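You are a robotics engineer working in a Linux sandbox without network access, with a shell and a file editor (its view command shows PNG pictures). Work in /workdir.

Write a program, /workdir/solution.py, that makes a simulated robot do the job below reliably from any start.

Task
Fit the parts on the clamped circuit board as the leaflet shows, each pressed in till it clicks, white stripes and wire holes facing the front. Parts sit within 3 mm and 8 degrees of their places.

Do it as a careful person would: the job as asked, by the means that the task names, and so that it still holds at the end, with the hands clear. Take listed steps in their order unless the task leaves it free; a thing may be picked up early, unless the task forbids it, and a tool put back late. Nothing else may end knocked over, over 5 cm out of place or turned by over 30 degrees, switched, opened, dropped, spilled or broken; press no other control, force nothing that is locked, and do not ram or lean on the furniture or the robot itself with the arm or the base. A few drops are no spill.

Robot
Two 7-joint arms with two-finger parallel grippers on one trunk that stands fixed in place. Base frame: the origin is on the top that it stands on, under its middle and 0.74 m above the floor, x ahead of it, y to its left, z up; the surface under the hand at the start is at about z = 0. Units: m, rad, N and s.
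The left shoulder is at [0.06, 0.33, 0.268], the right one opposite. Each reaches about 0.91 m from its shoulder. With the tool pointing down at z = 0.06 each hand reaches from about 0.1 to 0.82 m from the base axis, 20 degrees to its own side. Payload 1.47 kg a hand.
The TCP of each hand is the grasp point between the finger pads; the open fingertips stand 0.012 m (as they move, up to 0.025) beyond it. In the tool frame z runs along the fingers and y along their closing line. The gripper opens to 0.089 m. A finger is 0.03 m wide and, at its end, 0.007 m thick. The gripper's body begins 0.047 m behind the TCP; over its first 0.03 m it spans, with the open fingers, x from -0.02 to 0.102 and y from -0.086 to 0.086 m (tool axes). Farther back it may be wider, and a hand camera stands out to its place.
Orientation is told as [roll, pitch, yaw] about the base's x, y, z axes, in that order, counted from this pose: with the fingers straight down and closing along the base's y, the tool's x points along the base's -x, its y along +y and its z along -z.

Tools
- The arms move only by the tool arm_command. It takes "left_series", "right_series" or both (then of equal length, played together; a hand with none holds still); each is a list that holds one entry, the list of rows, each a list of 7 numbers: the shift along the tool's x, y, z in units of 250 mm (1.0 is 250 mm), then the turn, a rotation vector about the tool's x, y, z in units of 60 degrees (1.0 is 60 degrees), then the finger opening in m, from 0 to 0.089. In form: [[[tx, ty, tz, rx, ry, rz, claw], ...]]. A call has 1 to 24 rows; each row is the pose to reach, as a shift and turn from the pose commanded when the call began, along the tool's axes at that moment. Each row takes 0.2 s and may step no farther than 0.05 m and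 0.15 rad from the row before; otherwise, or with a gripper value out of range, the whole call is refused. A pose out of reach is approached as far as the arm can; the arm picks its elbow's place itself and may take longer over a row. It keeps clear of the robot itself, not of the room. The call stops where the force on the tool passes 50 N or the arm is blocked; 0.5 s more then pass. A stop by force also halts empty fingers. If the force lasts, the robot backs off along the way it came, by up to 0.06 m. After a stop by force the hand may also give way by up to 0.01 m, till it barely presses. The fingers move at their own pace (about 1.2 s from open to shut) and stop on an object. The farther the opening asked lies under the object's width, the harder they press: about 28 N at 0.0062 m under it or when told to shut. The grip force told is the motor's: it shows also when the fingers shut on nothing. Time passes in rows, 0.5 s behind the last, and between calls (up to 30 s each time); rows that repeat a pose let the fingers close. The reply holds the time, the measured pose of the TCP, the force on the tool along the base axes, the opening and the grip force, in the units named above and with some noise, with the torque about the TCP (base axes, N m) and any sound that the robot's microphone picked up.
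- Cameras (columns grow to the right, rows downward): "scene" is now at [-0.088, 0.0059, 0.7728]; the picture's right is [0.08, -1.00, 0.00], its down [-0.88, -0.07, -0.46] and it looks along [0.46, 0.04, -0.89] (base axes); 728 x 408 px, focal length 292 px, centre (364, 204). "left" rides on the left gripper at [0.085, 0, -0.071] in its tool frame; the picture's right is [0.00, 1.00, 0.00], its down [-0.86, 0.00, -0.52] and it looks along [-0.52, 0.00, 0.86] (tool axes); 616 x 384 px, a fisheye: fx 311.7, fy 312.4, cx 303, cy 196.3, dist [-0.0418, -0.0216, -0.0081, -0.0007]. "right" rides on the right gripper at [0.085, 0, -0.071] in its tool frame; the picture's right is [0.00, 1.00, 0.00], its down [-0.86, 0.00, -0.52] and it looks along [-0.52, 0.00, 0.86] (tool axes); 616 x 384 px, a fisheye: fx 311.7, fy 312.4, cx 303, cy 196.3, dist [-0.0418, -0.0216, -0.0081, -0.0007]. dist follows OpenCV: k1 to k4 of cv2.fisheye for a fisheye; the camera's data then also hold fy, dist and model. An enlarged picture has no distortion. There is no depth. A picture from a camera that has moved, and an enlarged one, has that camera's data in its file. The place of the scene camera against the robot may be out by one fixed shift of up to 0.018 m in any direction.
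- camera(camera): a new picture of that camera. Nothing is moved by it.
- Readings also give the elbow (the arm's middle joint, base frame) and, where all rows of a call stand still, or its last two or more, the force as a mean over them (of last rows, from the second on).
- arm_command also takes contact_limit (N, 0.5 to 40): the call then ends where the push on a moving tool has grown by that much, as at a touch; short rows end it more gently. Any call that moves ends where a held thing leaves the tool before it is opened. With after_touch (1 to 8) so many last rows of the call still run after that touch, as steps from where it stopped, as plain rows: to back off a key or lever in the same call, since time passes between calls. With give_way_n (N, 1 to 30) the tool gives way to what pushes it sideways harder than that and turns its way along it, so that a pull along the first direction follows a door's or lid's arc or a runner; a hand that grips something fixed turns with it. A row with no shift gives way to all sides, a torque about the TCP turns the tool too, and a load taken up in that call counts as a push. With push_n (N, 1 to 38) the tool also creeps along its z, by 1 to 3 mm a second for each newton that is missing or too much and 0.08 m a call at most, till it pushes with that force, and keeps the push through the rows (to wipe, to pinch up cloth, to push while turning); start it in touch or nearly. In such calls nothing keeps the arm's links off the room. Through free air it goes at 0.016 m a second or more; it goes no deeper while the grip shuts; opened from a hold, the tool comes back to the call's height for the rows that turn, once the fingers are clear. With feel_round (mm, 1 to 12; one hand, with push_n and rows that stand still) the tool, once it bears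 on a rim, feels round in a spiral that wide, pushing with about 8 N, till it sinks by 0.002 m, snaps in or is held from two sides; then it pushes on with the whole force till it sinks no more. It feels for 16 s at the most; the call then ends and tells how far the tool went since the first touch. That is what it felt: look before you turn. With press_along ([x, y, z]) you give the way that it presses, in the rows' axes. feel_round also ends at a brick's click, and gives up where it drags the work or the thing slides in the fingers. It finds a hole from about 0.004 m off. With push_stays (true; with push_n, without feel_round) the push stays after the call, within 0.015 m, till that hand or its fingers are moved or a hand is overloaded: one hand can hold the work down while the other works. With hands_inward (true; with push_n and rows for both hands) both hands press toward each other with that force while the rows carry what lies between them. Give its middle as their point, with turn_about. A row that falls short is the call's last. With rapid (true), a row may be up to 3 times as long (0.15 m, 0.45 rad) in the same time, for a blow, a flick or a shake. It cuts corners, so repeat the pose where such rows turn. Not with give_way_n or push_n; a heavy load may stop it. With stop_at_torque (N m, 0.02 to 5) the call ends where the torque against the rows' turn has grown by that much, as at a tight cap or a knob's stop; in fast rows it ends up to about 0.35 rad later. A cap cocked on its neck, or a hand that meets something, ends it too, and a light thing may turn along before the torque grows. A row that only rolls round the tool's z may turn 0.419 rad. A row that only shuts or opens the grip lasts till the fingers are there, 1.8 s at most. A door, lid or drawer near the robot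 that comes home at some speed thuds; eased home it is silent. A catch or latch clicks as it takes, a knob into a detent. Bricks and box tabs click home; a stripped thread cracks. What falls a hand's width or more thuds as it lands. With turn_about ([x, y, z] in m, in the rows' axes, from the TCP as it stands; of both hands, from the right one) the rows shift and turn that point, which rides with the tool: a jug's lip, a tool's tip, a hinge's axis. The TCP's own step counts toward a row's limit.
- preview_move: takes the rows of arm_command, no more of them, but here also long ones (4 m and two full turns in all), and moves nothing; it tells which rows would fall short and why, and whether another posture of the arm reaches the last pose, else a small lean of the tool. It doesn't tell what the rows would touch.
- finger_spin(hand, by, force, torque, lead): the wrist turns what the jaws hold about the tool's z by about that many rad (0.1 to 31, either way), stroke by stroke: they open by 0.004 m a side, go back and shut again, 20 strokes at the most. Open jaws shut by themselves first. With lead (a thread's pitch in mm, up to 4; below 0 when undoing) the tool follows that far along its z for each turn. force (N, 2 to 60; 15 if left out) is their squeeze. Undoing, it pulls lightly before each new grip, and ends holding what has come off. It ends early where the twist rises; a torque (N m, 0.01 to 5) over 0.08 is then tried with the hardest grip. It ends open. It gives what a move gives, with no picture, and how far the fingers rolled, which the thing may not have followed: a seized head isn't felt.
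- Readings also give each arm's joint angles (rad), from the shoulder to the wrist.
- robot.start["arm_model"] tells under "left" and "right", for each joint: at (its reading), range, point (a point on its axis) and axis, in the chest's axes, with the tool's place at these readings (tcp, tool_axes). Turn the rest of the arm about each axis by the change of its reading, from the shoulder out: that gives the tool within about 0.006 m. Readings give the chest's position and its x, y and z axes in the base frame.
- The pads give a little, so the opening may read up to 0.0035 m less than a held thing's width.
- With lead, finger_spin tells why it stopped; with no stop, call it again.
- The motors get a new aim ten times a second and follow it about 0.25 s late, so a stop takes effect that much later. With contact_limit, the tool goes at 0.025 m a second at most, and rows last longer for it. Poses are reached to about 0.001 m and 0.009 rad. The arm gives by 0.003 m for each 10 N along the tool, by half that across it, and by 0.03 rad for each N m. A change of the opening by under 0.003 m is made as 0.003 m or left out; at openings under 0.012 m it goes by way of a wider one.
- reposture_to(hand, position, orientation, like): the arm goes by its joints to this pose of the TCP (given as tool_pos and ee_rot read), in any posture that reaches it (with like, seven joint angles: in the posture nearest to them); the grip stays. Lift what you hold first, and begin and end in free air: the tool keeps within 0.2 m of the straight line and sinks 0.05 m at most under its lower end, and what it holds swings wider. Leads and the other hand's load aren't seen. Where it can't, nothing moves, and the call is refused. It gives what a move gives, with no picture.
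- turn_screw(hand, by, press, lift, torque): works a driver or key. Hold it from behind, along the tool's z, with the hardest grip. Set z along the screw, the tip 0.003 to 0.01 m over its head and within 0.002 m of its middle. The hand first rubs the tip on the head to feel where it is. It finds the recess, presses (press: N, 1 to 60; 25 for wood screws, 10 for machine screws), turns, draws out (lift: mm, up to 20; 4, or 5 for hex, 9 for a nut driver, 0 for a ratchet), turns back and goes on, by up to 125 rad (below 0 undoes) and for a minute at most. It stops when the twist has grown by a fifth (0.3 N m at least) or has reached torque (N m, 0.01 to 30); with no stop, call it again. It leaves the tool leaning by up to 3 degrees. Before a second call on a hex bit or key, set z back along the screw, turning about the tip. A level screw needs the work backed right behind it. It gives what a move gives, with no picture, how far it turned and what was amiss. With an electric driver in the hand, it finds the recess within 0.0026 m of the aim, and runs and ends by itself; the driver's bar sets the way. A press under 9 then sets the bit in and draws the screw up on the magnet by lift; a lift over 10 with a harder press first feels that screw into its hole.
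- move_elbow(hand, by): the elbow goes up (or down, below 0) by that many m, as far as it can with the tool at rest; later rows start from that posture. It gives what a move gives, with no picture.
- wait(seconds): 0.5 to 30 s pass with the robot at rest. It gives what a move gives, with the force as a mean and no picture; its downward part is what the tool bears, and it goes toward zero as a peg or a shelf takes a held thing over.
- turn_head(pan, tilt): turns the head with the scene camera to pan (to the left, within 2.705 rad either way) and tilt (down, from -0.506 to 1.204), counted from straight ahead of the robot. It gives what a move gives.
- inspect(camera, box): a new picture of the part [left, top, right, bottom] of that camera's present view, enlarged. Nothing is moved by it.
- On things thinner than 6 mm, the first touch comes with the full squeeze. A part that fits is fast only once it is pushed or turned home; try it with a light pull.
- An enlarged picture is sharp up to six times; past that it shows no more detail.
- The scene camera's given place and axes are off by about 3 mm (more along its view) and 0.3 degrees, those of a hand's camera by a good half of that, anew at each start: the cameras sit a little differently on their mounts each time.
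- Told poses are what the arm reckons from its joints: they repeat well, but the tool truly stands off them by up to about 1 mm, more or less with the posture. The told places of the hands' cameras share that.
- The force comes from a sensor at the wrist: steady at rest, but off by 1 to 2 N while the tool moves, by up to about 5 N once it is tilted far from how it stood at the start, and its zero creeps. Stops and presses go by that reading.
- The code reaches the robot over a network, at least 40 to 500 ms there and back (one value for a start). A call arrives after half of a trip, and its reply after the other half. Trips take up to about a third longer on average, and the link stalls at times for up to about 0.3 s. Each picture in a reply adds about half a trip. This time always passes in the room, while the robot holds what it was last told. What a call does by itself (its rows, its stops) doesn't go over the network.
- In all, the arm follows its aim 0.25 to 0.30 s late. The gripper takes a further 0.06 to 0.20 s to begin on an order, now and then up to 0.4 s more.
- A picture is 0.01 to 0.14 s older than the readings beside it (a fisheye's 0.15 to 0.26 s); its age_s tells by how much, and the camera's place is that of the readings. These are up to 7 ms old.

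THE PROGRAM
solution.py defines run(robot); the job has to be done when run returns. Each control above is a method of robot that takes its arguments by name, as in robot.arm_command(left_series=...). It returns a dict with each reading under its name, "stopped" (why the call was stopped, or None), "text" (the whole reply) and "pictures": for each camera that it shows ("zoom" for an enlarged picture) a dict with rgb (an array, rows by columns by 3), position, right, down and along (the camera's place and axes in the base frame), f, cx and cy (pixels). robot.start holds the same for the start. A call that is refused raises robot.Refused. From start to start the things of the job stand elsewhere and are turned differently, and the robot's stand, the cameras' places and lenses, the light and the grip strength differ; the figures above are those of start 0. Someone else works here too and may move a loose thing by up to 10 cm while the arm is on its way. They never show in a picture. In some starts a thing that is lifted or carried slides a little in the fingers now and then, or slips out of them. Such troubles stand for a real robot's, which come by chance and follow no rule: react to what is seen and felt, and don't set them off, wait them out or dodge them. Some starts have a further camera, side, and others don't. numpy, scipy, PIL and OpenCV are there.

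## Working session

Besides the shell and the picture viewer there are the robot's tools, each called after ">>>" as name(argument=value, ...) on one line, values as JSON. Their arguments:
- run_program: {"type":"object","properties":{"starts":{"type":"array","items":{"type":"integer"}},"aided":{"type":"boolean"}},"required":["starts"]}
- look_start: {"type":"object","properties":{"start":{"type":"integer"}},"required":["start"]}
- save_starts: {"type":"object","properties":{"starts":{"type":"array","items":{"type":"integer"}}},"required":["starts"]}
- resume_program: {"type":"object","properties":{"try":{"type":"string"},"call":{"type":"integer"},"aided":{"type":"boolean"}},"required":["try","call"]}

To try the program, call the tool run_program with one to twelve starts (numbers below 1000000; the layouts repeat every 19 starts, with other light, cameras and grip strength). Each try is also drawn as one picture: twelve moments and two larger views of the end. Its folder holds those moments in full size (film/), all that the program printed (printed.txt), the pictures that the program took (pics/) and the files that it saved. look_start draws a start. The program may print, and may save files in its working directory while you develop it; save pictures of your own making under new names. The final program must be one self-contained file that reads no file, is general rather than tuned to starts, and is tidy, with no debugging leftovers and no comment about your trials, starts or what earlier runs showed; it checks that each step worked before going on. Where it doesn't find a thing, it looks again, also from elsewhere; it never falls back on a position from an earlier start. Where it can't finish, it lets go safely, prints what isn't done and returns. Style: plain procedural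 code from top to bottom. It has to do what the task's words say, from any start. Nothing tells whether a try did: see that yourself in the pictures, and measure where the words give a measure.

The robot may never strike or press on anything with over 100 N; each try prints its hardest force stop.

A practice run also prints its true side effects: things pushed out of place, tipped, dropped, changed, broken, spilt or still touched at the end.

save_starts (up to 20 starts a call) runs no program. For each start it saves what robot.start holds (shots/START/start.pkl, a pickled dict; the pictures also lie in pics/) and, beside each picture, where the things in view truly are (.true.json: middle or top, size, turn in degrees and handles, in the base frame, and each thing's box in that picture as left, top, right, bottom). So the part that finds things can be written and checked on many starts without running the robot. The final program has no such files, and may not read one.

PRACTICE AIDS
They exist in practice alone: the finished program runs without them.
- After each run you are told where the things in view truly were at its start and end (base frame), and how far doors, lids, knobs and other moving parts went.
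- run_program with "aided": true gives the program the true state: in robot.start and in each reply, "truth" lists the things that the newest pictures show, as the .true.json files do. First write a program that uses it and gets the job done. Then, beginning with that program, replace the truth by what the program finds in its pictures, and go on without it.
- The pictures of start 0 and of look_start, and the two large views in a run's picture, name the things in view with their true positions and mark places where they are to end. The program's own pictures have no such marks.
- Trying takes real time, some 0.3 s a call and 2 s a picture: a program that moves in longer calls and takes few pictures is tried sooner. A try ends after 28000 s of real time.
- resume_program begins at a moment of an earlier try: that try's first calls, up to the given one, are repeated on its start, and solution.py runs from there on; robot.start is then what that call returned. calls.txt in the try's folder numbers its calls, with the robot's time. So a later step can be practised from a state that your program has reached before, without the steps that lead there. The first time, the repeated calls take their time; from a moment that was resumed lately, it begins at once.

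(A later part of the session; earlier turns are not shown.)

```bash
cd /workdir && cat src/h_grasp.py
```

```text
# ---------------------------------------------------------------- taking hold of a part
# A part is taken by its "top" (ready to be fitted), by its "foot" (to be passed to the other hand),
# or "anyhow" (to be laid down where there is more room).

FINGER_HALF = 0.016
HOVER = 0.045
LEAST_AREA = 12
ROCKING = 0.14 * np.array([1, 2, 3, 2, 1, 0, -1, -2, -3, -2, -1, 0] * 2)


def finger_points(widths, margin):
    """For each width, points in the room that the fingers sweep, counted from the middle between their tips."""
    x, side, share, level = np.array(list(itertools.product(np.linspace(-1, 1, 9), (1, -1), (0, 0.5, 1), range(5)))).T
    back, thickness = np.array([(0, 7), (5, 8), (11, 13), (22, 13), (35, 14)])[level.astype(int)].T * MM
    y = side * (np.asarray(widths)[:, None] / 2 + MM + share * (margin + thickness - MM))
    return np.stack(np.broadcast_arrays(x * FINGER_HALF, y, -back), -1)


def pinch(model, axes, tips):
    """For fingertip places in a part's frame: those places centred on what the pads meet, its widths and areas (mm2).

    Pins bear a pad only with their ends.
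    """
    faces = model["faces"]
    bearing = np.where(faces[:, 7] == PAINTS.index("pin"), LEAST_AREA * (abs(axes[2, 1]) > 0.95), faces[:, 6])
    x, y, z = (faces[:, :3] @ axes).T
    spots = tips @ axes
    inside = np.minimum(0.015 - np.abs(x - spots[:, :1]), spots[:, 2:] - MM - z)
    ends = [np.where(inside > -1.5 * MM, side * y, -1).max(1) for side in (1, -1)]
    areas = [((inside > 1.5 * MM) & (side * y > end[:, None] - 0.6 * MM)) @ bearing for side, end in zip((1, -1), ends)]
    spots[:, 1] = (ends[0] - ends[1]) / 2
    return spots @ axes.T, ends[0] + ends[1], np.minimum(*areas)


def tip_places(kind, role, axes):
    """Fingertip places to try, in the part's frame, and a bonus for the deeper and more central ones."""
    model = MODELS[kind]
    if role == "top":
        heights = np.arange(max(0.008, model["top"] - 0.022), model["top"] - 0.006, MM)
        return np.outer(heights, UP), 30 * (model["top"] - heights)
    if role == "foot":
        depths = np.arange(0, 14, 0.5) * MM
        return UP * FOOT[kind] * MM + FINGER_HALF * axes[:, 0] + np.outer(depths, axes[:, 2]), 30 * depths
    across, depths = np.array(list(itertools.product(np.arange(-21, 22, 3), np.arange(-14, 13, 1.5)))).T * MM
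    return UP * model["top"] / 2 + np.outer(across, axes[:, 0]) + np.outer(depths, axes[:, 2]), 15 * depths - 1500 * across ** 2


def grasp_attitudes(model, pose, role):
    """Ways of turning the hand to a part, as the tool's axes in the part's frame, each with its merit."""
    level = np.arctan2(pose[1][2, 0], -pose[1][2, 1])
    rolls = [turn(UP * roll) for roll in (level + np.arange(24) * np.pi / 12 if model["round"] else np.arange(4) * np.pi / 2)]
    from_top = np.array([[0, 1, 0], [1, 0, 0], [0, 0, -1]])
    if role == "top":
        return [(roll @ from_top, 1) for roll in rolls]
    if role == "foot":
        return [(roll @ turn([slant - np.pi / 2, 0, 0]) @ from_top, 1 - 2.5 * abs(slant)) for roll in rolls for slant in (0, -0.2, 0.2)]
    angles = np.arange(16) * np.pi / 8
    across = [(roll @ turn([angle, 0, 0]) @ from_top, 0.6 * abs(np.sin(angle))) for roll in rolls for angle in angles]
    return across + [(turn(UP * (angle + level * model["round"])) @ turn([0, way, 0]) @ from_top, -0.7)
                     for angle in np.arange(32) * np.pi / 16 for way in (np.pi / 2, -np.pi / 2)]


def grasp_options(cell, thing, role):
    """The best grasp that is clear of the surroundings, for each way of turning the hand to the part."""
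    model, pose = MODELS[thing["kind"]], thing["pose"]
    near = [other for other in obstacles(cell, thing) if box_distance(thing["point"], [other]) < 0.08]
    options = []
    for axes, merit in grasp_attitudes(model, pose, role):
        rotation = pose[1] @ axes
        tilt = np.arccos(np.clip(-rotation[2, 2], -1, 1))
        if tilt > (1.2 if role == "anyhow" else 0.9):
            continue
        tips, bonus = tip_places(thing["kind"], role, axes)
        tips, widths, areas = pinch(model, axes, tips)
        tips = place(pose, tips)
        centres = tips - np.outer(finger_reach(widths.clip(0)), rotation[:, 2])
        firm = (areas >= LEAST_AREA) & (column_gap(cell, centres, rotation) > 0.001 + cell["shyness"] / 3)
        tips, centres, widths = tips[firm], centres[firm], widths[firm]
        merits = merit + np.minimum(areas[firm] / 100, 1) + bonus[firm] - tilt ** 2
        for place_tried, axes_tried in cell["attempted"]:
            merits -= (np.linalg.norm(tips - place_tried, axis=1) < 0.012) * (np.linalg.norm(rotation - axes_tried) < 0.25)
        found = []
        for margin in (0.007, 0.0035) if firm.any() else ():
            points = tips[:, None] + finger_points(widths, margin) @ rotation.T
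            gaps = box_distance(points, near).min(1)
            rated = merits + 60 * margin + 120 * np.minimum(gaps, 0.005)
            rated[(gaps < 1.2 * MM) | (points[..., 2].min(1) < 1.3 * MM)] = -np.inf
            k = rated.argmax()
            found.append({"merit": rated[k], "tool": (centres[k], rotation), "tips": tips[k], "width": widths[k],
                          "opening": widths[k] + 2 * margin, "role": role})
        options += sorted((option for option in found if option["merit"] > -np.inf), key=lambda option: -option["merit"])[:1]
    return options


def block_holding(cell, thing):
    """The kitting block in which a pin of an upright part sticks, or None."""
    pins = place(thing["pose"], np.array([(x, y, -PIN_LENGTH / 2) for x, y in SHAPES[thing["kind"]][1]]) * MM)
    for block in cell["blocks"]:
        if thing["pose"][1][2, 2] > 0.9 and box_distance(pins, [block]).min() < 1.5 * MM:
            return block
    return None


def rocked(tool, point, angle):
    """A tool pose tipped round a point toward one of its fingers."""
    rotation = turn(angle * unit(np.cross(tool[1][:, 1], UP)))
    return point + rotation @ (tool[0] - point), rotation @ tool[1]


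def holding_ways(cell, hand, thing, pulling):
    """Postures and poses for pressing shut fingertips on the block that holds a part, clear of the other arm's posture."""
    middle, axes, half = block_holding(cell, thing)
    points = place((middle, axes), list(itertools.product(np.linspace(-0.08, 0.08, 7), np.linspace(-0.055, 0.055, 5), [half[2]])))
    away = np.linalg.norm(points - thing["pose"][0], axis=1)
    usable = (away > 0.055) & (box_distance(points, [other["box"] for other in cell["loose"]]) > 0.025)
    shut, shoulder = dict(cell, width={**cell["width"], hand: 0}), cell["arm"][hand]["points"][0]
    for point in points[usable][np.argsort(away[usable] + 0.5 * np.linalg.norm(points[usable] - shoulder, axis=1))][:12]:
        homeward = unit((shoulder - point) * (1, 1, 0))
        for aside, lean, roll in itertools.product((0, -0.5, 0.5, -1.1, 1.1), (0.6, 0.95), (0, np.pi)):
            rotation = axes_from(UP, -UP * np.cos(lean) - turn(UP * aside) @ homeward * np.sin(lean)) @ turn(UP * roll)
            tool = backed_off((point + UP * FINGER_HALF * np.sin(lean), rotation), finger_reach(0))
            found = find_posture(shut, hand, [shifted(tool, 0.04 * UP), tool], pulling)
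            if found and found[0] < 3 and clearance(shut, hand, found[1], [], pulling)[0] > 0.025:
                yield found[1], tool


def plan_grasp(cell, thing, roles):
    """The best grasp in one of the roles, with the hand that can make it; or None."""
    stuck = block_holding(cell, thing) is not None
    options = [option for role in roles for option in grasp_options(cell, thing, role)
               if not stuck or abs(option["tool"][1][2, 1]) < 0.1]
    plans = []
    for option in sorted(options, key=lambda option: -option["merit"])[:40]:
        if plans and option["merit"] < max(plan["merit"] for plan in plans):
            break
        way = [backed_off(option["tool"], HOVER), option["tool"]]
        way += [rocked(option["tool"], thing["pose"][0], angle) for angle in (ROCKING.min(), ROCKING.max()) if stuck]
        for hand in HANDS:
            trial = dict(cell, width={**cell["width"], hand: option["opening"]})
            found = find_posture(trial, hand, way)
            if found and (not stuck or any(holding_ways(trial, OTHER[hand], thing, found[1]))):
                cost = 0.3 * found[0] + 0.05 * is_parked(cell, hand) + 0.3 * abs(thing["point"][1] - 0.3 * SIDE[hand])
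                plans.append(dict(option, hand=hand, way=way, stuck=stuck, merit=option["merit"] - cost))
    return max(plans, key=lambda plan: plan["merit"], default=None)


def choose_grasp(cell, thing, roles):
    """A plan in one of the roles, or else for moving the part; None, and the part is passed over, if there is none.

    Where there seems to be no room, unrecognised spots beside the part are taken for its own shadow.
    """
    for _ in range(2):
        plan = plan_grasp(cell, thing, roles) or plan_grasp(cell, thing, ("anyhow",))
        if plan:
            return plan
        cell["loose"] = [other for other in cell["loose"] if other["kind"] or np.linalg.norm(other["point"] - thing["point"]) > 0.06]
    thing["tried"].add(thing["kind"])
    return None


def stiffness(axes, shift, twist):
    """A hold for refine: so stiff along and about each of three axes."""
    zero = np.zeros((3, 3))
    return np.block([[axes @ np.diag(shift) @ axes.T, zero], [zero, 1e-4 * axes @ np.diag(twist) @ axes.T]])


def squared_up(model, pose, width):
    """A part's pose in the tool frame once the pads have turned its faces to them and pushed it to the middle."""
    closing = pose[1][1].copy()
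    if model["round"] and abs(closing[2]) < 0.7:
        closing[2] = 0
    else:
        closing[np.abs(closing) < np.abs(closing).max()] = 0
    rotation = turn(np.cross(pose[1] @ unit(closing), [0, 1, 0])) @ pose[1]
    pose = place(pose, model["middle"]) - rotation @ model["middle"], rotation
    centred, widths, _ = pinch(model, rotation.T, place(invert(pose), [UP * finger_reach(width)]))
    return shifted(pose, -place(pose, centred[0]) * (0, 1, 0) * (widths[0] > 0))


def grip(cell, hand, kind, pose, width):
    """Shut the fingers on the part at a pose; True if they come to rest at its width."""
    in_hand = squared_up(MODELS[kind], compose(invert(tool_pose(cell, hand)), pose), width)
    reached = set_fingers(cell, hand, 0)
    cell["holds"][hand] = {"kind": kind, "pose": in_hand}
    debug("grip", hand, kind, round(width, 4), reached, cell["reading"][hand + "_grasp_force"])
    return width - 0.004 < reached < width + 0.0025


def still_holds(cell, hand):
    """Whether the part is still between the fingers; if not, the table has to be surveyed again."""
    if cell["holds"][hand] and cell["width"][hand] < 0.004:
        debug("LOST", hand, cell["holds"][hand]["kind"], tool_pose(cell, hand)[0])
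        cell["holds"][hand], cell["stale"] = None, True
    return cell["holds"][hand] is not None


def let_go(cell, hand, opening):
    set_fingers(cell, hand, min(opening, OPEN))
    cell["holds"][hand] = None
    withdraw(cell, hand, HOVER)


def hold_down(cell, hand, thing):
    """Press on the block that holds a part, and keep pressing; True if the hand bears on it."""
    set_fingers(cell, hand, 0)
    for joints, tool in itertools.islice(holding_ways(cell, hand, thing, joints_of(cell, OTHER[hand])), 6):
        if travel(cell, hand, joints, shifted(tool, 0.04 * UP)):
            slide(cell, hand, shifted(tool, 0.003 * UP))
            command(cell, hand, np.zeros((3, 6)), push_n=22, press_along=(-UP @ tool[1]).tolist(), push_stays=True)
            return wrench(cell, hand)[0, 2] > 10
    return False


def pull_out(cell, thing, plan):
    """Rock a part out of its block, gripping it anew each round, while the other hand holds the block down.

    True if the part is free and in the hand.
    """
    hand, pose, tool = plan["hand"], thing["pose"], tool_pose(cell, plan["hand"])
    unloaded, free = wrench(cell, hand), False
    room = plan["tips"][2] - FINGER_HALF * abs(tool[1][2, 0]) - pose[0][2]
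    deep = shifted(tool, -UP * np.clip(room - 0.004, 0, 0.008))
    rows = [row_between(deep, shifted(rocked(deep, pose[0], angle), rise * UP))
            for angle, rise in zip(ROCKING, np.linspace(0.004, 0.01, len(ROCKING)))]
    pressed = hold_down(cell, OTHER[hand], thing)
    for _ in range(12 if pressed else 0):
        set_fingers(cell, hand, plan["width"] + 0.008)
        slide(cell, hand, deep)
        grip(cell, hand, thing["kind"], shifted(pose, -0.003 * UP), plan["width"])
        command(cell, hand, rows)
        debug("rocked", wrench(cell, hand) - unloaded, cell["width"], cell["reading"]["stopped"])
        free = cell["width"][hand] > 0.004 and (np.linalg.norm(wrench(cell, hand) - unloaded, axis=1) < (1.2, 0.08)).all()
        if free:
            lift(cell, hand, 0.02)
            break
    else:
        set_fingers(cell, hand, plan["opening"])
    if not is_parked(cell, OTHER[hand]):
        withdraw(cell, OTHER[hand], HOVER)
        park(cell, OTHER[hand])
    return free


def pick(cell, thing, plan):
    """Take a part as planned, after a last look at it, and lift it; True if the hand holds it and nothing else."""
    hand, model = plan["hand"], MODELS[thing["kind"]]
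    grasp = compose(invert(thing["pose"]), plan["tool"])
    cell["attempted"].append((plan["tips"], plan["tool"][1]))
    set_fingers(cell, hand, plan["opening"])
    if not go_to(cell, hand, plan["way"]):
        return False
    view, unloaded = look(cell, hand, thing["point"], 0.04), wrench(cell, hand)
    score, pose = best_fit(model, [thing["pose"]], [view], (2.5, 1.2, 0.6), stiffness(np.eye(3), (0.2, 0.2, 300), (300, 300, 30)))
    debug("last look", model, thing["pose"], pose, score, view)
    if score < 0.3 * LEAST_EVIDENCE:
        return False
    tool = shifted(plan["tool"], (compose(pose, grasp)[0] - plan["tool"][0]) * (1, 1, 0))
    if not close_in(cell, hand, tool, HOVER - 0.01):
        return False
    if pull_out(cell, thing, plan) if plan["stuck"] else grip(cell, hand, thing["kind"], pose, plan["width"]):
        lift(cell, hand, 0.06)
        debug("load", wrench(cell, hand) - unloaded)
        if (unloaded - wrench(cell, hand))[0, 2] < 1.4 or box_distance(thing["point"], cell["blocks"]) > 0.025:
            forget(cell, thing)
            return still_holds(cell, hand)
        slide(cell, hand, tool, step=0.005, contact_limit=8)
        cell["stale"] = True
    let_go(cell, hand, max(plan["opening"], cell["width"][hand] + 0.006))
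    return False


def look_in_hand(cell, hand, also=None):
    """Measure how the part sits in the fingers. Returns the picture, which may show a further point; None if it is gone."""
    held, tool = cell["holds"][hand], tool_pose(cell, hand)
    model = MODELS[held["kind"]]
    middle = place(compose(tool, held["pose"]), model["middle"])
    view = look(cell, hand, middle if also is None else (middle + also) / 2, 0.036 if also is None else 0.048)
    if not still_holds(cell, hand):
        return None
    tool = view["tool"]
    pose = compose(tool, held["pose"])
    middle = place(pose, model["middle"])
    by_top = abs(held["pose"][1][2, 2]) > 0.7
    hold = stiffness(tool[1], (1.5, 10, 1.5), (3 if model["round"] and not by_top else 300, 3, 300))
    score, fitted = best_fit(model, [pose], [view], (1.5, 0.8, 0.5), hold)
    slips = [compose((middle + tool[1] @ (x, 0, z), turn(angle * tool[1][:, 1])), shifted(pose, -middle))
             for x, z, angle in itertools.product((-0.003, 0, 0.003), np.arange(-9, 7, 3) * MM, (-0.25, 0, 0.25))]
    slipped = best_fit(model, slips, [view], (2, 1, 0.5), hold)
    debug("slipped", round(score), round(slipped[0]))
    if slipped[0] > score + 8:
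        score, fitted = slipped
    skews = [compose((middle, turn(angle * tool[1][:, axis])), shifted(fitted, -middle)) for axis in (0, 2) for angle in (-0.15, 0.15)]
    skewed = best_fit(model, skews, [view], (2, 1, 0.5), stiffness(tool[1], (1.5, 10, 1.5), (3, 3, 3)))
    debug("skewed", round(score), round(skewed[0]))
    if skewed[0] > score + 15:
        score, fitted = skewed
    if by_top or model["round"]:
        rolls = np.arange(1, 12) * np.pi / 6 if model["round"] else [np.pi]
        rolled = best_fit(model, [compose(fitted, (np.zeros(3), turn(UP * roll))) for roll in rolls], [view], (1, 0.5), hold)
        debug("rolled", round(score), round(rolled[0]))
        only_lettering_differs = held["kind"] == "film capacitor"
        if rolled[0] > score + (0 if only_lettering_differs else 10):
            score, fitted = rolled
    debug("in hand", model, pose, fitted, score, view)
    held["pose"] = compose(invert(tool), fitted)
    return view


def free_places(cell, hand):
    """Places on the mat with room all round and well within reach; near ones that were not used before come first."""
    points = np.array(list(itertools.product(np.arange(0.18, 0.56, 0.02), np.arange(-0.56, 0.57, 0.02), [0.005])))
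    merit = np.minimum(box_distance(points, obstacles(cell) + grown(cell["tall"], 0.08)), 0.065)
    merit -= 0.04 * np.linalg.norm(points - tool_pose(cell, hand)[0], axis=1)
    for arm in cell["arm"].values():
        merit -= 0.5 * np.maximum(0, 0.27 - np.linalg.norm((points - arm["points"][0])[:, :2], axis=1))
    for used, _ in cell["attempted"][-3:]:
        merit -= 0.02 * (np.linalg.norm(points - used, axis=1) < 0.06)
    return points[np.argsort(-merit)[:150:3]] * (1, 1, 0)


def resting_lean(held):
    """How far to lean the tool about its closing line for a held part to rest on a side, or on four pins."""
    rotation = held["pose"][1]
    if MODELS[held["kind"]]["round"]:
        sides = [np.cross(rotation[:, 2], [0, 1, 0]) if abs(rotation[1, 2]) < 0.5 else UP]
    else:
        sides = [side for side in rotation.T[:2] if abs(side[1]) < 0.5]
    sides += [-side for side in sides]
    if len(SHAPES[held["kind"]][1]) == 4 and abs(rotation[1, 2]) < 0.5:
        sides.append(-rotation[:, 2])
    return np.clip(min((np.arctan2(side[0], side[2]) for side in sides), key=abs), -0.8, 0.8)


def put_down(cell, hand):
    """Lay what a hand holds on a free place, as nearly flat as the grasp allows, and let go."""
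    if not still_holds(cell, hand):
        return
    held = cell["holds"][hand]
    model, lean = MODELS[held["kind"]], resting_lean(held)
    width = cell["width"][hand]
    solid = np.vstack([place(held["pose"], model["corners"]), finger_points([width], 0)[0] + UP * finger_reach(width)])
    for point in free_places(cell, hand):
        plans = []
        for heading in np.arange(8) * np.pi / 4:
            rotation = turn(UP * heading) @ TOOL_DOWN @ turn([0, -lean, 0])
            tool = point - rotation @ place(held["pose"], model["middle"]) * (1, 1, 0) - UP * (solid @ rotation[2]).min(), rotation
            found = find_posture(cell, hand, [shifted(tool, 0.05 * UP), shifted(tool, 0.002 * UP)])
            if found:
                plans.append((found[0], tool))
        tool = min(plans, key=lambda plan: plan[0])[1] if plans else None
        if tool and go_to(cell, hand, [shifted(tool, 0.05 * UP), shifted(tool, 0.002 * UP)]):
            slide(cell, hand, shifted(tool, 0.012 * UP))
            slide(cell, hand, shifted(tool, -0.003 * UP), step=0.003, contact_limit=4)
            cell["loose"].append(dict(as_thing(held["kind"], compose(tool, held["pose"])), point=point + 0.012 * UP))
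            break
    else:
        tool = tool_pose(cell, hand)
        slide(cell, hand, shifted(tool, -UP * tool[0][2]), step=0.01, contact_limit=4)
        cell["stale"] = True
    debug("put down", hand, tool[0])
    let_go(cell, hand, width + 0.014)
```

```bash
cd /workdir && cat src/g_find.py && sed -n 1,296p src/c_vision.py
```

```text
# ---------------------------------------------------------------- picking out one part

# Seen from above: size (mm), shares of orange, yellow and blue, and brightness against the mat.
LOOKS = {"mains terminal": (22, 0.95, 0, 0, 0), "output terminal": (20, 0, 0, 0, 0.17),
         "dimming module": (25, 0, 0, 0, 0.45), "film capacitor": (27, 0, 0.8, 0, 0.1),
         "output capacitor": (22, 0, 0, 0.7, -0.2), "ring choke": (26, 0.4, 0.07, 0, -0.45),
         "transistor cooler": (36, 0, 0, 0, 0.1), "transformer": (38, 0, 0.5, 0, -0.2),
         "bulk capacitor": (30, 0, 0, 0, -0.45)}
UPRIGHT_LOOKS = {"bulk capacitor": (21, 0, 0, 0, 0.4), "output capacitor": (16, 0, 0, 0.3, 0.3)}
LEAST_EVIDENCE = 22
SURE_EVIDENCE = 42


def unlikeness(spot, kind):
    looks = LOOKS[kind], UPRIGHT_LOOKS.get(kind, LOOKS[kind])
    return (np.linalg.norm(np.subtract(spot["looks"], looks) / (7, 0.2, 0.2, 0.2, 0.25), axis=1) + (0, 1.5)).min()


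def as_thing(kind, pose):
    model = MODELS[kind]
    return {"kind": kind, "pose": pose, "point": place(pose, model["middle"]), "tried": set(),
            "box": box(pose, model["low"] / MM, model["high"] / MM)}


def forget(cell, thing):
    cell["loose"] = [other for other in cell["loose"] if other is not thing]


def in_sight(cell, eye, point):
    """Whether neither the furniture nor the robot's trunk hides the surroundings of a point."""
    around = point + 0.02 * np.vstack([np.eye(3)[:2], -np.eye(3)[:2]])
    trunk = trunk_balls(cell)
    trunk = trunk[trunk[:, 2] > 0.04]
    return not (meets_boxes(eye, around, grown(cell["tall"], -0.012)) | meets_balls(eye, around, trunk - (0, 0, 0, 0.01))).any()


def two_views(cell, point, radius):
    """Two pictures of a place from above, taken by the hand that gets there best; none if no hand does."""
    plans, roomy = [], dict(cell, tall=grown(cell["tall"], 0.012))
    for lean, distance in ((0.35, 0.19), (0.1, 0.22), (0.7, 0.2), (-0.2, 0.25), (1.0, 0.22)):
        for hand, heading in itertools.product(HANDS, np.arange(6) * np.pi / 3):
            pose = aim_pose(point, heading, lean, distance)
            poses = [shifted(pose, side * 0.045 * pose[1][:, 1]) for side in (1, -1)]
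            if all(in_sight(cell, place(pose, CAMERA_AT), point) for pose in poses):
                found = find_posture(dict(roomy, width={**cell["width"], hand: OPEN}), hand, poses)
                if found:
                    plans.append((found[0] - 1.5 * SIDE[hand] * point[1] - 0.2 * is_parked(cell, OTHER[hand]), hand, poses))
        for _, hand, poses in sorted(plans, key=lambda plan: plan[0])[:3]:
            set_fingers(cell, hand, OPEN)
            if go_to(cell, hand, poses):
                first = look(cell, hand, point, radius)
                slide(cell, hand, poses[1])
                return [first, look(cell, hand, point, radius)]
    return []


def plausible_kinds(cell, wanted, views, point):
    """The kinds yet to be fitted that what shows near a point could be mistaken for, if it may be the wanted one."""
    seen = [colours(crop(view, point, 1.0, 28)) for view in views]
    areas = np.array([sum(layers[name].sum() for layers in seen) / len(seen) for name in ("orange", "yellow", "blue")])
    if min((1 - layers["mat"]).sum() for layers in seen) < 80:
        return []
    marks = {kind: np.array(LOOKS[kind][1:4]) > 0.3 for kind in cell["to fit"]}
    kinds = [kind for kind, mark in marks.items() if (areas[mark] > 25).all()
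             and (not marks[wanted].any() or (mark == marks[wanted]).all())]
    return kinds if wanted in kinds else []


def examine(cell, wanted, points, enough):
    """The part that shows best near some points, as (evidence, pose, kind); it stops at one that shows well enough."""
    middle = np.mean(points, 0)
    views = two_views(cell, middle, 0.035 + np.abs(points - middle).max())
    sunk_blocks = [(middle - PIN_LENGTH * MM * UP, axes, half) for middle, axes, half in cell["blocks"]]
    solids = [TABLE] + fixture_boxes(cell["board"]) + sunk_blocks + fitted_boxes(cell)
    best = -np.inf, None, None
    for point in points if views else []:
        kinds = plausible_kinds(cell, wanted, views, point)
        if kinds:
            best = max(best, locate(kinds, views, point, solids), key=lambda fit: fit[0])
        if best[0] > enough:
            break
    debug("examine", wanted, middle, best, views)
    return best


def enter(cell, kind, pose):
    """Put a recognised part on the list of loose things, in place of the spots that it explains."""
    thing = as_thing(kind, pose)
    footprint = [(thing["box"][0], thing["box"][1], thing["box"][2] + 0.006)]
    cell["loose"] = [other for other in cell["loose"]
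                     if box_distance(other["point"] + np.outer([0, 0.012, 0.024], UP), footprint).min() > 0] + [thing]
    return thing


def search_spots(cell, kind, limit):
    """Look closely at the loose things that are not too unlike a kind, till one proves to be of it."""
    def rank(spot):
        if kind in spot["tried"] or spot["kind"] not in (None, kind):
            return np.inf
        if spot["kind"]:
            return 0.3
        doubt = unlikeness(spot, kind) + max(0, 3 - 6 * spot["strength"])
        doubt += 3 * (box_distance(spot["point"], cell["tall"]) < 0.02 or spot["point"][0] < 0.04)
        return doubt * (0.3 if spot.get("fresh") else 1) * (0.3 if floor_under(cell, spot["point"]) > 0.02 else 1)

    around = 0.018 * np.array([(0, 0, 0), (1, 0, 0), (-1, 0, 0), (0, 1, 0), (0, -1, 0)])
    for _ in range(7):
        if cell["stale"]:
            survey_again(cell)
        spot = min(cell["loose"], key=rank, default=None)
        if spot is None or rank(spot) > limit:
            break
        expected = spot["kind"] or (not spot.get("fresh") and rank(spot) < 2)
        spot["tried"].add(kind)
        score, pose, found = examine(cell, kind, spot["point"] + around, SURE_EVIDENCE)
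        if score > LEAST_EVIDENCE:
            thing = enter(cell, found, pose)
            if found == kind:
                return thing
        elif expected:
            cell["stale"] = True
    return None


def search_fixture(cell, kind, sections):
    """Look over sections of the fixture, against which a colourless part doesn't stand out from afar."""
    for xs, height in sections:
        points = np.array(list(itertools.product(xs, np.arange(-56, 57, 28), [height]))) * MM
        score, pose, found = examine(cell, kind, place(shifted(cell["board"], -UP * BOARD_TOP), points), 1.5 * SURE_EVIDENCE)
        if score > SURE_EVIDENCE:
            thing = enter(cell, found, pose)
            if found == kind:
                return thing
    return None


def find_part(cell, kind):
    """A loose part of a kind with its pose; where none shows, the table and the fixture are searched again."""
    ends = [((-137,), 18), ((137,), 18)]
    board = [((x - 28, x, x + 28), 36) for x in (-84, 0, 84)]
    for limit, sections in ((3.5, ends), (5.0, board), (8.0, ends)):
        thing = search_spots(cell, kind, limit) or search_fixture(cell, kind, sections)
        if thing:
            return thing
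        cell["stale"] = True
        if sections is board:
            cell["loose"] = []
    return None


# ---------------------------------------------------------------- fitting shapes to pictures

def project(view, points):
    local = (np.asarray(points) - view["at"]) @ view["axes"]
    return view["centre"] + view["f"] * local[..., :2] / local[..., 2:]


def in_picture(view, pixels, margin=3):
    return ((pixels > margin) & (pixels < np.array(view["rgb"].shape[1::-1]) - margin)).all(-1)


def on_plane(view, pixels, height):
    """Where the rays through pixels meet a level plane."""
    slopes = (np.asarray(pixels, float) - view["centre"]) / view["f"]
    rays = np.concatenate([slopes, np.ones_like(slopes[..., :1])], -1) @ view["axes"].T
    return view["at"] + rays * (height - view["at"][2]) / np.minimum(rays[..., 2:], -1e-3)


def sample(image, pixels):
    """Interpolated values of an image at a two-dimensional array of pixel places."""
    return cv2.remap(image, pixels.astype(np.float32), None, cv2.INTER_LINEAR, borderMode=cv2.BORDER_REPLICATE)


def shades(view, blur):
    """The picture on a logarithmic scale, blurred by so many pixels."""
    key = "shades", round(blur, 1)
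    if key not in view:
        view[key] = cv2.GaussianBlur(np.log(view["rgb"].astype(np.float32) + 20), (0, 0), key[1])
    return view[key]


def find_edges(view, pose, edges, reach):
    """For edge samples: their places, the planes they move across, the offsets (m) to the
    picture's edges within a reach, and the strengths (0 to 1) of those."""
    points, along = place(pose, edges[0]), edges[1] @ pose[1].T
    across = unit(np.cross(along, points - view["at"]))
    pixels = project(view, points)
    normal = project(view, points + across * MM) - pixels
    per_mm = np.linalg.norm(normal, axis=1)
    normal /= per_mm[:, None]
    blur = max(0.8, round(reach / MM * np.median(per_mm) / 5))
    count = int(np.ceil(1.5 * reach / MM * np.median(per_mm) / blur)) + 2
    steps = np.arange(-count, count + 1) * blur
    line = pixels[:, None] + steps[:, None] * normal[:, None]
    aside = 1.5 * blur * normal[:, None, ::-1] * (1, -1)
    image = shades(view, blur)
    one, other = sample(image, line + aside), sample(image, line - aside)
    rise = np.linalg.norm((one + other)[:, 2:] - (one + other)[:, :-2], axis=2) / 2
    skew = np.linalg.norm(one - other, axis=2)[:, 1:-1] / 1.5
    clean = np.maximum(rise - 1.5 * skew, 0)
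    strength = clean ** 2 / (clean ** 2 + (0.09 + 0.25 * rise) ** 2)
    before, peak, after = rise[:, :-2], rise[:, 1:-1], rise[:, 2:]
    offset = steps[2:-2] + blur * 0.5 * (after - before) / np.maximum(2 * peak - before - after, 1e-6)
    offset = offset / per_mm[:, None] * MM
    merit = strength[:, 1:-1] * ((peak > before) & (peak >= after)) * np.exp(-(offset / reach) ** 2)
    best = np.arange(len(points)), merit.argmax(1)
    return points, across, np.where(merit[best] > 0, offset[best], 0), merit[best] * in_picture(view, pixels)


def refine(model, pose, views, reaches, hold=None):
    """Move a pose till the model's edges lie on those in the views.

    hold is a 6 x 6 stiffness (shift, then turn about the model's middle) that ties it to where it began.
    """
    start = pose
    for reach in reaches:
        sights = [visible_edges(model, place(invert(pose), view["at"])) for view in views]
        for _ in range(3):
            middle = place(pose, model["middle"])
            normal, pull = np.diag([0.02] * 3 + [2e-5] * 3), np.zeros(6)
            for view, edges in zip(views, sights):
                points, across, offset, strength = find_edges(view, pose, edges, reach * MM)
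                rows = np.hstack([across, np.cross(points - middle, across)])
                weighted = rows.T * strength * edges[2]
                normal, pull = normal + weighted @ rows, pull + weighted @ offset
            if hold is not None:
                back = np.concatenate([place(start, model["middle"]) - middle, turn_between(pose[1], start[1])])
                normal, pull = normal + hold, pull + hold @ back
            step = np.linalg.solve(normal, pull)
            pose = middle + step[:3] + turn(step[3:]) @ (pose[0] - middle), turn(step[3:]) @ pose[1]
    return pose


# ---------------------------------------------------------------- colours

def tones(rgb):
    """Blueness, greenness and brightness of each pixel, on a logarithmic scale."""
    red, green, blue = np.moveaxis(np.log(rgb.astype(np.float32) + 12), -1, 0)
    return np.stack([blue - red, green - (red + blue) / 2, (red + green + blue) / 3], -1)


def mat_tone(rgb, known=None):
    """The tone of the blue mat in a picture: the cluster nearest to a known tone, else the bluest one."""
    values = tones(cv2.resize(rgb, None, fx=0.125, fy=0.125, interpolation=cv2.INTER_AREA)).reshape(-1, 3)
    if known is None:
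        values = values[values[:, 1] < 0.25]
        known = np.median(values[values[:, 0] > np.percentile(values[:, 0], 75)], 0)
    for _ in range(2):
        near = np.hypot(values[:, 0] - known[0], 1.5 * (values[:, 1] - known[1])) < 0.12
        if near.mean() > 0.1:
            known = np.median(values[near], 0)
    return known


def ramp(values, zero, one):
    return np.clip((values - zero) / (one - zero), 0, 1)


def colours(view):
    """How much (0 to 1) each pixel looks like each colour, judged against the mat's tone."""
    blue, green, light = np.moveaxis(tones(view["rgb"]) - view["mat"].astype(np.float32), -1, 0)
    warm, lemon = ramp(blue, -0.75, -0.95), ramp(green + 0.21 + 0.22 * blue, -0.04, 0.04)
    plain = (1 - warm) * ramp(blue, -0.12, -0.3) * ramp(green, -0.16, -0.1) * ramp(green, 0.14, 0.06)
    return {"orange": warm * (1 - lemon), "yellow": warm * lemon, "plain": plain, "light": light,
            "blue": ramp(blue, 0.05, 0.25) * ramp(green, -0.03, -0.09),
            "green": (1 - warm) * ramp(green, 0.08, 0.2),
            "red": warm * ramp(green, -0.3, -0.6), "brown": warm * ramp(green, -0.15, -0.05),
            "pink": ramp(green, -0.1, -0.15) * ramp(blue, -0.4, -0.5) * ramp(blue, -1.0, -0.88),
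            "rosy": ramp(green, -0.07, -0.13) * ramp(blue, -0.1, -0.25) * ramp(blue, -1.5, -1.2),
            "mat": ramp(np.abs(blue), 0.25, 0.12) * ramp(np.abs(green), 0.1, 0.05)}


def paint_evidence(view):
    """For each of the PAINTS, the evidence per mm2 that each pixel gives for it."""
    seen = colours(view)
    plain, light = seen["plain"], seen["light"]
    dark = ramp(light, -0.4, -0.8)
    ink = ramp(cv2.dilate(light, np.ones((7, 7), np.uint8)) - light, 0.1, 0.4)
    match = {"orange": seen["orange"], "yellow": seen["yellow"], "blue": seen["blue"],
             "coil": np.maximum(seen["orange"] + 0.7 * seen["green"], 0.7 * dark),
             "black": np.maximum(0.9 * plain * ramp(light, 0.35, -0.1), 0.75 * dark),
             "grey": 0.9 * plain * ramp(light, 0.9, 0.5) * (1 - 0.3 * dark),
             "white": 0.95 * plain * (0.5 + 0.5 * ramp(light, -0.5, 0.5)),
             "metal": np.maximum(0.85 * plain * ramp(light, -0.5, 0.1), 0.3)}
    layers = {paint: 0.11 * (value - 0.65) for paint, value in match.items()}
    layers.update(pin=0.5 * (plain * ramp(light, -0.6, 0) - 0.4), hole=0.15 * (2 * plain * ramp(light, 0, -0.5) - 1),
                  ink=ink - 0.25, blank=-0.8 * ink, any=0 * ink)
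    return np.array([layers[paint] for paint in PAINTS])


# ---------------------------------------------------------------- searching for a part's pose

PITCH, SPAN, WINDOW, SLANTS = 1.25, 22, 11, 8


def spread_axes(count, rolls):
    """Directions spread evenly over the sphere, and the rotations that look along them."""
    height, around = np.linspace(-1, 1, 2 * count + 1)[1::2], np.arange(count) * np.pi * (3 - 5 ** 0.5)
    directions = np.stack([np.sqrt(1 - height ** 2) * np.cos(around), np.sqrt(1 - height ** 2) * np.sin(around), height], 1)
    return directions, np.array([turn(UP * roll) @ axes_from(UP, direction).T for direction in directions
                                 for roll in np.arange(rolls) * 2 * np.pi / rolls])


DIRECTIONS, ATTITUDES = spread_axes(200, 28)


def add_sights(model):
    """Store for each of the DIRECTIONS a fixed number of the samples that are seen from there."""
    sights = []
    for direction in DIRECTIONS:
        eye = model["middle"] + 0.19 * direction
        sight = []
        for samples, count in ((visible_edges(model, eye), 80), (visible_faces(model, eye), 40)):
            total = np.cumsum(samples[2])
            chosen = np.searchsorted(total, (np.arange(count) + 0.5) / count * total[-1])
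            sight += [samples[0][chosen] - model["middle"], samples[1][chosen], total[-1] / count]
        sights.append(sight)
    model["sights"] = [np.array(column) for column in zip(*sights)]
    return model


def crop(view, point, pitch, half):
    """The view that a camera in the same place would have, aimed at a point, at so many mm a pixel."""
    axes = axes_from(view["axes"][:, 0], point - view["at"])
    focal = np.linalg.norm(point - view["at"]) / MM / pitch
    x, y = np.meshgrid(np.arange(-half, half + 1), np.arange(-half, half + 1))
    pixels = project(view, view["at"] + np.stack([x, y, focal + 0 * x], -1) @ axes.T)
    source = cv2.GaussianBlur(view["rgb"], (0, 0), max(0.3, 0.4 * view["f"] / focal))
    return {"rgb": sample(source, pixels), "inside": in_picture(view, pixels), "at": view["at"], "axes": axes,
            "f": focal, "centre": np.array([half, half]), "mat": view["mat"]}


def evidence_table(view, point):
    """For each kind of sample and each place round a point, its evidence at all shifts of the search window."""
    half = SPAN + WINDOW
    fine, coarse = crop(view, point, PITCH / 3, 3 * half + 1), crop(view, point, PITCH, half)
    slope_y, slope_x = np.gradient(shades(fine, 0.8), axis=(0, 1))
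    layers = []
    for angle in np.arange(SLANTS) * np.pi / SLANTS:
        rise = 2 * np.linalg.norm(np.cos(angle) * slope_y - np.sin(angle) * slope_x, axis=2)
        skew = 2 * np.linalg.norm(np.cos(angle) * slope_x + np.sin(angle) * slope_y, axis=2)
        clean = np.maximum(rise - 1.5 * skew, 0)
        strength = cv2.GaussianBlur((clean ** 2 / (clean ** 2 + (0.09 + 0.25 * rise) ** 2)).astype(np.float32), (0, 0), 0.7)
        layers.append(cv2.GaussianBlur(cv2.dilate(strength, np.ones((3, 3), np.uint8)), (0, 0), 1.2)[1::3, 1::3])
    layers = np.array(layers)
    paints = [cv2.blur(layer, (3, 3))[1::3, 1::3] for layer in paint_evidence(fine)]
    layers = np.concatenate([layers - 0.7 * layers.mean(0) - 0.12, paints]) * coarse["inside"]
    windows = np.lib.stride_tricks.sliding_window_view(layers.astype(np.float32), (2 * WINDOW + 1,) * 2, (1, 2))
    return coarse, windows.reshape(-1, (2 * WINDOW + 1) ** 2)


def shift_scores(model, attitudes, point, view, table):
    """The evidence for each attitude of a model at each shift of the search window."""
    nearest = ((unit(view["at"] - point) @ attitudes) @ DIRECTIONS.T).argmax(1)
    spots, along, length, patches, paints, area = (column[nearest] for column in model["sights"])
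    pixels = project(view, point + np.concatenate([spots, patches], 1) @ attitudes.transpose(0, 2, 1))
    along = along @ attitudes.transpose(0, 2, 1) @ view["axes"]
    slants = np.round(np.arctan2(along[..., 1], along[..., 0]) / np.pi * SLANTS).astype(int) % SLANTS
    x, y = np.moveaxis(np.clip(np.round(pixels - WINDOW).astype(int), 0, 2 * SPAN), -1, 0)
    rows = (np.hstack([slants, SLANTS + paints]) * (2 * SPAN + 1) + y) * (2 * SPAN + 1) + x
    weights = np.hstack([length[:, None] + 0 * slants, area[:, None] + 0 * paints]).astype(np.float32)
    firsts = np.arange(len(rows) + 1) * rows.shape[1]
    return csr_matrix((weights.ravel(), rows.ravel(), firsts), (len(rows), len(table))) @ table


def rough_poses(model, point, tables, solids, count):
    """The likeliest distinct poses of a model that rests on or against the solid boxes, near a point."""
    maps = [np.vstack([shift_scores(model, some, point, *table) for some in np.split(ATTITUDES, 8)]) for table in tables]
    likely = np.argsort(-sum(scores.max(1) for scores in maps))[:500]
    attitudes, steps = ATTITUDES[likely], np.arange(-WINDOW, WINDOW + 1) * PITCH
    spots = point + np.array(list(itertools.product(steps, steps, np.arange(-7, 21, 1.5)))) * MM
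    spots = spots[box_distance(spots, solids) > 0.002]
    if len(spots) < 500:
        return []
    shifts = [np.round(project(view, spots) - SPAN).astype(int) for view, _ in tables]
    seen = np.all([((shift >= 0) & (shift <= 2 * WINDOW)).all(1) for shift in shifts], 0)
    scores = sum(scores[likely][:, shift[seen] @ (1, 2 * WINDOW + 1)] for scores, shift in zip(maps, shifts))
    spots = spots[seen]
    lowest = ((model["corners"] - model["middle"]) @ attitudes[:, 2].T).min(0)
    gap = np.add(lowest[:, None] / MM, spots[:, 2] / MM, dtype=np.float32)
    floor = float(point[2] / MM - 12)
    scores -= 0.4 * np.maximum(gap - floor, 0) + np.float32(1e3) * ((gap < -4) | (gap > floor + 30))
    where, best = scores.argmax(1), scores.max(1)
    poses = []
    for _ in range(count):
        k = best.argmax()
        poses.append((spots[where[k]] - attitudes[k] @ model["middle"], attitudes[k]))
        best[(attitudes * attitudes[k]).sum((1, 2)) > 1 + 2 * np.cos(0.45)] -= 1e3
    return poses


def evidence(model, pose, views):
    """How well a pose explains the edges and the colours, as a mean over the views."""
    total = 0.0
    for view in views:
        eye = place(invert(pose), view["at"])
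        edges = visible_edges(model, eye)
        points, _, _, strength = find_edges(view, pose, edges, 0.45 * MM)
        weight = edges[2] * in_picture(view, project(view, points))
        points, paints, areas = visible_faces(model, eye)
        if "paints" not in view:
            view["paints"] = crop(view, place(pose, model["middle"]), 0.4, 150)
            view["paints"]["layers"] = paint_evidence(view["paints"]) * view["paints"]["inside"]
        x, y = np.clip(np.round(project(view["paints"], place(pose, points))).astype(int), 0, 300).T
        total += (strength - 0.25) @ weight + view["paints"]["layers"][paints, y, x] @ areas
    return total / len(views)


def look_alikes(model, pose):
    """The poses in which a part has nearly the same outline."""
    middle = UP * model["top"] / 2
    if model["round"]:
        turns = [turn([flip, 0, 0]) @ turn(UP * roll) for flip in (0, np.pi) for roll in np.arange(10) * np.pi / 5]
    else:
        turns = [turn([0, tip, 0]) @ turn(UP * roll) for tip in np.arange(4) * np.pi / 2 for roll in (0, np.pi)]
    return [compose(pose, (middle - rotation @ middle, rotation)) for rotation in turns]


def best_fit(model, poses, views, reaches, hold=None, solids=()):
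    """Refine each pose; returns (evidence, pose) of the best. Sinking into a solid box or standing on its head counts against it."""
    fits = []
    for pose in poses:
        pose = refine(model, pose, views, reaches, hold)
        depths = -box_distance(place(pose, np.vstack([model["middle"], model["corners"]])), solids) / MM
        doubt = 6 * max(0, depths.max() - 3.5) + 200 * (depths[0] > 0) + 6 * (pose[1][2, 2] < -0.9)
        fits.append((evidence(model, pose, views) - doubt, pose))
    return max(fits, key=lambda fit: fit[0], default=(-np.inf, None))


def locate(kinds, views, point, solids):
    """The likeliest of some kinds of part near a point, as (evidence, pose, kind)."""
    for view in views:
        view.pop("paints", None)
    tables = [evidence_table(view, point) for view in views]
    fits = {kind: best_fit(MODELS[kind], rough_poses(MODELS[kind], point, tables, solids, 10), views, (2, 1.2, 0.6), None, solids)
            for kind in kinds}
    debug("fits", {k: round(max(v[0], -99)) for k, v in fits.items()})
    kind = max(fits, key=lambda name: fits[name][0])
    if fits[kind][0] < 0:
        return -np.inf, None, None
    return *best_fit(MODELS[kind], look_alikes(MODELS[kind], fits[kind][1]), views, (1.2, 0.6, 0.4), None, solids), kind


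MODELS = {kind: add_sights(build_model(*shape)) for kind, shape in SHAPES.items()}
```

```bash
cd /workdir && cat dev/offs.py | head -40; grep -h -A14 "^[0-9]* *hop" runs/038_start66/log.txt | grep -E "hop|step|felt" | cut -c1-120 | head -90
```

```text
from lib import *
import re,collections
R=collections.defaultdict(list)
num=lambda s:np.array(s.split(),float)
for run in sorted(glob.glob(f'/workdir/runs/{sys.argv[1]}')):
    steps=[];d=None;hop=None
    for l in open(run+'/log.txt'):
        w=l.split()
        if len(w)<2: continue
        if w[1]=='in': dn=int(w[3][1:]); sc=w[5]; hand=w[4]
        if w[1]=='aim': aim=num(re.findall(r'\[(.*?)\]',l)[0]); cnt=w[2]
        if w[1]=='depth': d=float(w[-1]); kind=' '.join(w[2:-1]); steps=[]
        if w[1]=='hop': hop=w[2]; steps=[]; felt=np.zeros(3)
        if w[1]=='felt': felt=num(re.findall(r'\[(.*?)\]',l)[-1])
        if w[1]=='step':
            a,o,f=[num(s) for s in re.findall(r'\[(.*?)\]',l)]; steps.append((a,o,f))
            if w[-1]=='True' and hop!='tips':
                D=dload(run.split('/')[-1],dn); T=D['views'][0]['tool']; ins=[s for s in steps if s[1][2]<4.5] or steps[-1:]
                o=ins[0][1]+felt+0.15*ins[0][2]
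                R[kind].append(f"{run[-2:]}{hand[0]} x{np.sign(T[1][0,0]):+.0f} i{sc[:-2]} n{cnt} aim{aim[0]:+.1f} d{d:+.1f} h{hop} off({o[0]:+.1f},{o[1]:+.1f}) F({ins[0][2][0]:+.1f},{ins[0][2][1]:+.1f})")
for k,v in R.items():
    if len(sys.argv)<3 or k in sys.argv[2]:
        print(k)
        for s in v: print('   ',s)
71 hop 0 [-0.1 -0.2 10.8]
72 step [-0.  -0.1  8.8] [-0.2 -0.   9.6] [0.2 0.  0.2] False
73 step [ 0.1 -0.1  6.8] [-0.1  0.1  7.2] [0.2 0.  0. ] False
74 step [ 0.1 -0.1  4.8] [-0.1  0.1  5.2] [-0.1  0.   0. ] False
75 step [ 0.2 -0.1  2.8] [0.1 0.3 3. ] [ 0.3 -0.2 -0.3] False
76 step [ 0.1 -0.3  0.8] [0.3 0.3 1.4] [ 0.2 -0.2  0.7] False
77 step [-0.1 -0.5 -1.2] [0.4 0.4 1.3] [-0.6 -1.2  4. ] False
78 step [-0.6 -1.2 -3.2] [0.4 0.4 1.3] [-0.3 -1.3  7.6] False
79 step [-1.  -1.9 -5.2] [0.4 0.3 1.2] [-1.6 -1.5 10.8] False
80 step [-1.7 -2.7 -7.2] [0.3 0.2 1.1] [-1.4 -1.2 13.8] False
81 step [-2.3 -3.4 -9.2] [0.2 0.2 1. ] [-1.  -2.5 17.6] False
82 step [ -2.9  -4.4 -11.2] [-0.1  0.1  0.1] [-1.1 -1.  18.7] True
150 hop 0 [-0.2  0.  10.9]
151 step [-0.1  0.   8.9] [ 0.6 -0.1  9.7] [-0.2 -0.1  0.2] False
152 step [-0.4  0.1  6.9] [0.6 0.1 7.5] [-0.5 -0.1  0.1] False
153 step [-0.8 -0.   4.9] [-0.4  0.2  5.5] [-0.3  0.1  0.2] False
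154 step [-0.5 -0.2  2.9] [-0.4  0.   3.4] [ 0.3 -0.5  0.1] False
155 step [-0.2 -0.2  0.9] [-0.4  0.1  1.7] [-0.1 -0.1  0.9] False
156 step [ 0.  -0.3 -1.1] [ 0.1 -0.4  1.6] [-1.   1.2  4.4] False
157 step [-0.5  0.5 -3.1] [ 0.1 -0.3  1.6] [-1.9  1.3  7.2] False
158 step [-1.2  1.3 -5.1] [-0.  -0.2  1.5] [-1.1  1.   9.1] False
159 step [-1.7  2.  -7.1] [-0.  -0.2  1.4] [-2.1  2.4 12.9] False
160 step [-2.4  3.  -9.1] [-0.1 -0.1  1.3] [-1.7  2.1 14.9] False
161 step [ -3.1   3.9 -11.1] [-0.2  0.2  0.2] [-0.4  0.9 16.2] True
212 hop 0 [ 0.6  0.1 11. ]
213 step [0.2 0.1 9. ] [-0.6  0.1  8.9] [-0.1 -0.1  0. ] False
214 step [ 0.6 -0.   7. ] [-0.1 -0.2  7.4] [-1.5  1.1  1.5] False
215 step [0.7 0.1 5. ] [-0.2 -0.2  6.3] [-1.1  0.4  2.5] False
216 step [ 0.1 -0.3  3. ] [-0.3 -0.2  5. ] [-1.7 -1.3  6.2] False
217 step [-0.7 -1.   1. ] [-0.5 -0.3  4.5] [-1.  -0.8  7.6] False
218 step [-1.3 -1.6 -1. ] [-0.4 -0.3  3.4] [-1.3 -0.2  9.1] False
219 step [-1.9 -2.1 -3. ] [-0.4 -0.3  2.9] [-0.2 -0.7 10.6] False
220 step [-2.3 -2.7 -5. ] [-0.5 -0.4  0.2] [2.7 1.9 8. ] True
272 hop 0 [ 0.7  0.3 10.9]
273 step [0.3 0.1 8.9] [0.8 0.4 9.8] [-0.4 -0.1  0.2] False
274 step [-0.2 -0.1  6.9] [-0.2  0.2  7.6] [-0.4  0.1  0.3] False
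275 step [-0.  -0.2  4.9] [0.2 0.1 6.7] [0.6 0.3 3. ] False
276 step [-0.3 -0.6  2.9] [ 0.2 -0.1  5.3] [-0.1  0.6  4.8] False
277 step [-0.8 -0.9  0.9] [-0.  -0.1  4.8] [ 0.2 -0.3  7.4] False
278 step [-1.1 -1.4 -1.1] [-0.  -0.3  3.9] [0.2 0.8 7.9] False
279 step [-1.5 -1.7 -3.1] [-0.1 -0.1  3.1] [-0.3 -0.2 10.8] False
280 step [-2.  -2.2 -5.1] [-0.2 -0.1  2.7] [ 0.5 -0.2 12.3] False
281 step [-2.3 -2.6 -7.1] [-0.  -0.4  0.2] [ 1.2  1.7 10.7] True
345 hop 0 [-0.2 -0.1 10.8]
346 step [-0.1 -0.   8.8] [0.3 0.1 8.6] [ 0.4 -0.4  0.6] False
347 step [-0.3 -0.1  6.8] [ 0.1 -0.5  7.3] [-0.5 -0.1  1.7] False
348 step [-0.7  0.4  4.8] [ 0.2 -0.3  7.3] [-0.5 -0.5  3.7] False
349 step [-1.2  0.7  2.8] [0.2 0.1 6.9] [0.  0.  5.5] False
350 step [-1.6  1.2  0.8] [0.  0.1 5.5] [-0.3 -1.2  6.7] False
351 step [-2.   1.5 -1.2] [0.  0.1 5.5] [-0.8 -0.4  9. ] False
352 step [-2.5  1.9 -3.2] [-0.1  0.1  5.5] [-0.7  0.6 11.9] False
353 step [-3.   2.4 -5.2] [-0.1  0.2  5.4] [-1.3  0.8 14.5] False
354 step [-3.6  3.1 -7.2] [-0.3  0.3  5. ] [-1.   1.4 16.6] False
355 step [-4.2  3.8 -9.2] [-0.4  0.3  2.8] [-0.4 -0.2 15.8] False
356 step [ -4.6   4.3 -11.2] [-0.3  0.6 -0.2] [ 1.7 -2.2 14.1] True
405 hop 0 [ 0.6 -0.2 11.2]
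406 step [ 0.2 -0.1  9.2] [ 0.1 -0.2  9.3] [ 0.  -0.3  0.3] False
407 step [0.2 0.  7.2] [ 0.1 -0.4  7.6] [0.  0.6 1.5] False
408 step [0.2 0.3 5.2] [ 0.1 -0.3  7.4] [-0.1 -0.4  3. ] False
409 step [-0.2  0.7  3.2] [-0.  -0.4  6. ] [-0.6  0.1  4.2] False
410 step [-0.7  1.2  1.2] [-0.1 -0.3  5.7] [0.1 0.7 5.4] False
411 step [-1.   1.8 -0.8] [-0.1 -0.2  5.7] [-0.8  1.   8.8] False
412 step [-1.5  2.5 -2.8] [0.1 0.  5.4] [-0.2  0.1 10.7] False
413 step [-1.9  3.  -4.8] [ 0.1 -0.1  5.2] [-1.2  2.1 14.1] False
414 step [-2.4  3.9 -6.8] [-0.1  0.7 -0. ] [ 0.7 -1.2  9.2] True
462 hop 0 [ 0.5 -0.3 11. ]
463 step [ 0.2 -0.1  9. ] [0.6 1.  9.6] [-0.4  0.1  0.3] False
464 step [-0.2 -0.7  7. ] [-0.5 -0.3  7.6] [-0.1  0.5  0.5] False
465 step [ 0.1 -0.6  5. ] [ 0.6 -0.3  5.4] [-0.3  0.3  0.3] False
466 step [-0.3 -0.4  3. ] [0.1 0.1 4.1] [2.  0.8 1.7] False
467 step [-0.3  0.2  1. ] [0.1 0.7 2.7] [ 3.  -0.7  1.5] False
468 step [-0.4 -0.3 -1. ] [0.  0.3 1.6] [1.8 0.2 3.6] False
469 step [-0.5  0.2 -3. ] [0.  0.  1.4] [0.3 1.5 8.3] False
470 step [-0.8  0.9 -5. ] [0.1 0.  1.3] [-1.2  1.9 12.3] False
471 step [-1.5  1.7 -7. ] [0.  0.1 1.2] [-0.9  1.9 15.1] False
472 step [-2.1  2.5 -9. ] [0.  0.3 0.3] [-1.8  0.7 16.5] True
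542 hop 0 [ 0.6  0.3 10.7]
543 step [0.3 0.1 8.7] [-0.2  0.   8.5] [-0.5 -0.3  0. ] False
544 step [0.4 0.1 6.7] [0.7 0.2 7.3] [-0.5 -0.2  0.4] False
545 step [-0.1 -0.   4.7] [0.4 0.2 5.1] [-0.3 -0.3  0.5] False
546 step [-0.3 -0.1  2.7] [-0.1  0.2  3.2] [1.1 0.2 0.8] False
547 step [-0.3 -0.3  0.7] [0.  0.2 1.6] [ 0.3 -0.2  2.5] False
548 step [-0.7 -0.7 -1.3] [0.  0.  1.3] [0.4 0.4 4.9] False
549 step [-1.1 -1.  -3.3] [0.  0.1 1.1] [-0.5 -0.2  8.8] False
550 step [-1.6 -1.4 -5.3] [0.  0.2 1.2] [-0.8 -1.9 13.2] False
551 step [-2.3 -2.2 -7.3] [ 0.3  0.  -0.1] [-0.3  0.1 14.5] True
581 hop 0 [-0.1  0.2 10.8]
582 step [-0.   0.1  8.8] [-0.1 -0.   9.3] [-0.2  0.1  0.6] False
583 step [0.  0.1 6.8] [0.2 0.4 6.9] [-0.4  0.   0. ] False
584 step [-0.1 -0.2  4.8] [0.7 0.3 6. ] [-0.5  1.4  3.2] False
```

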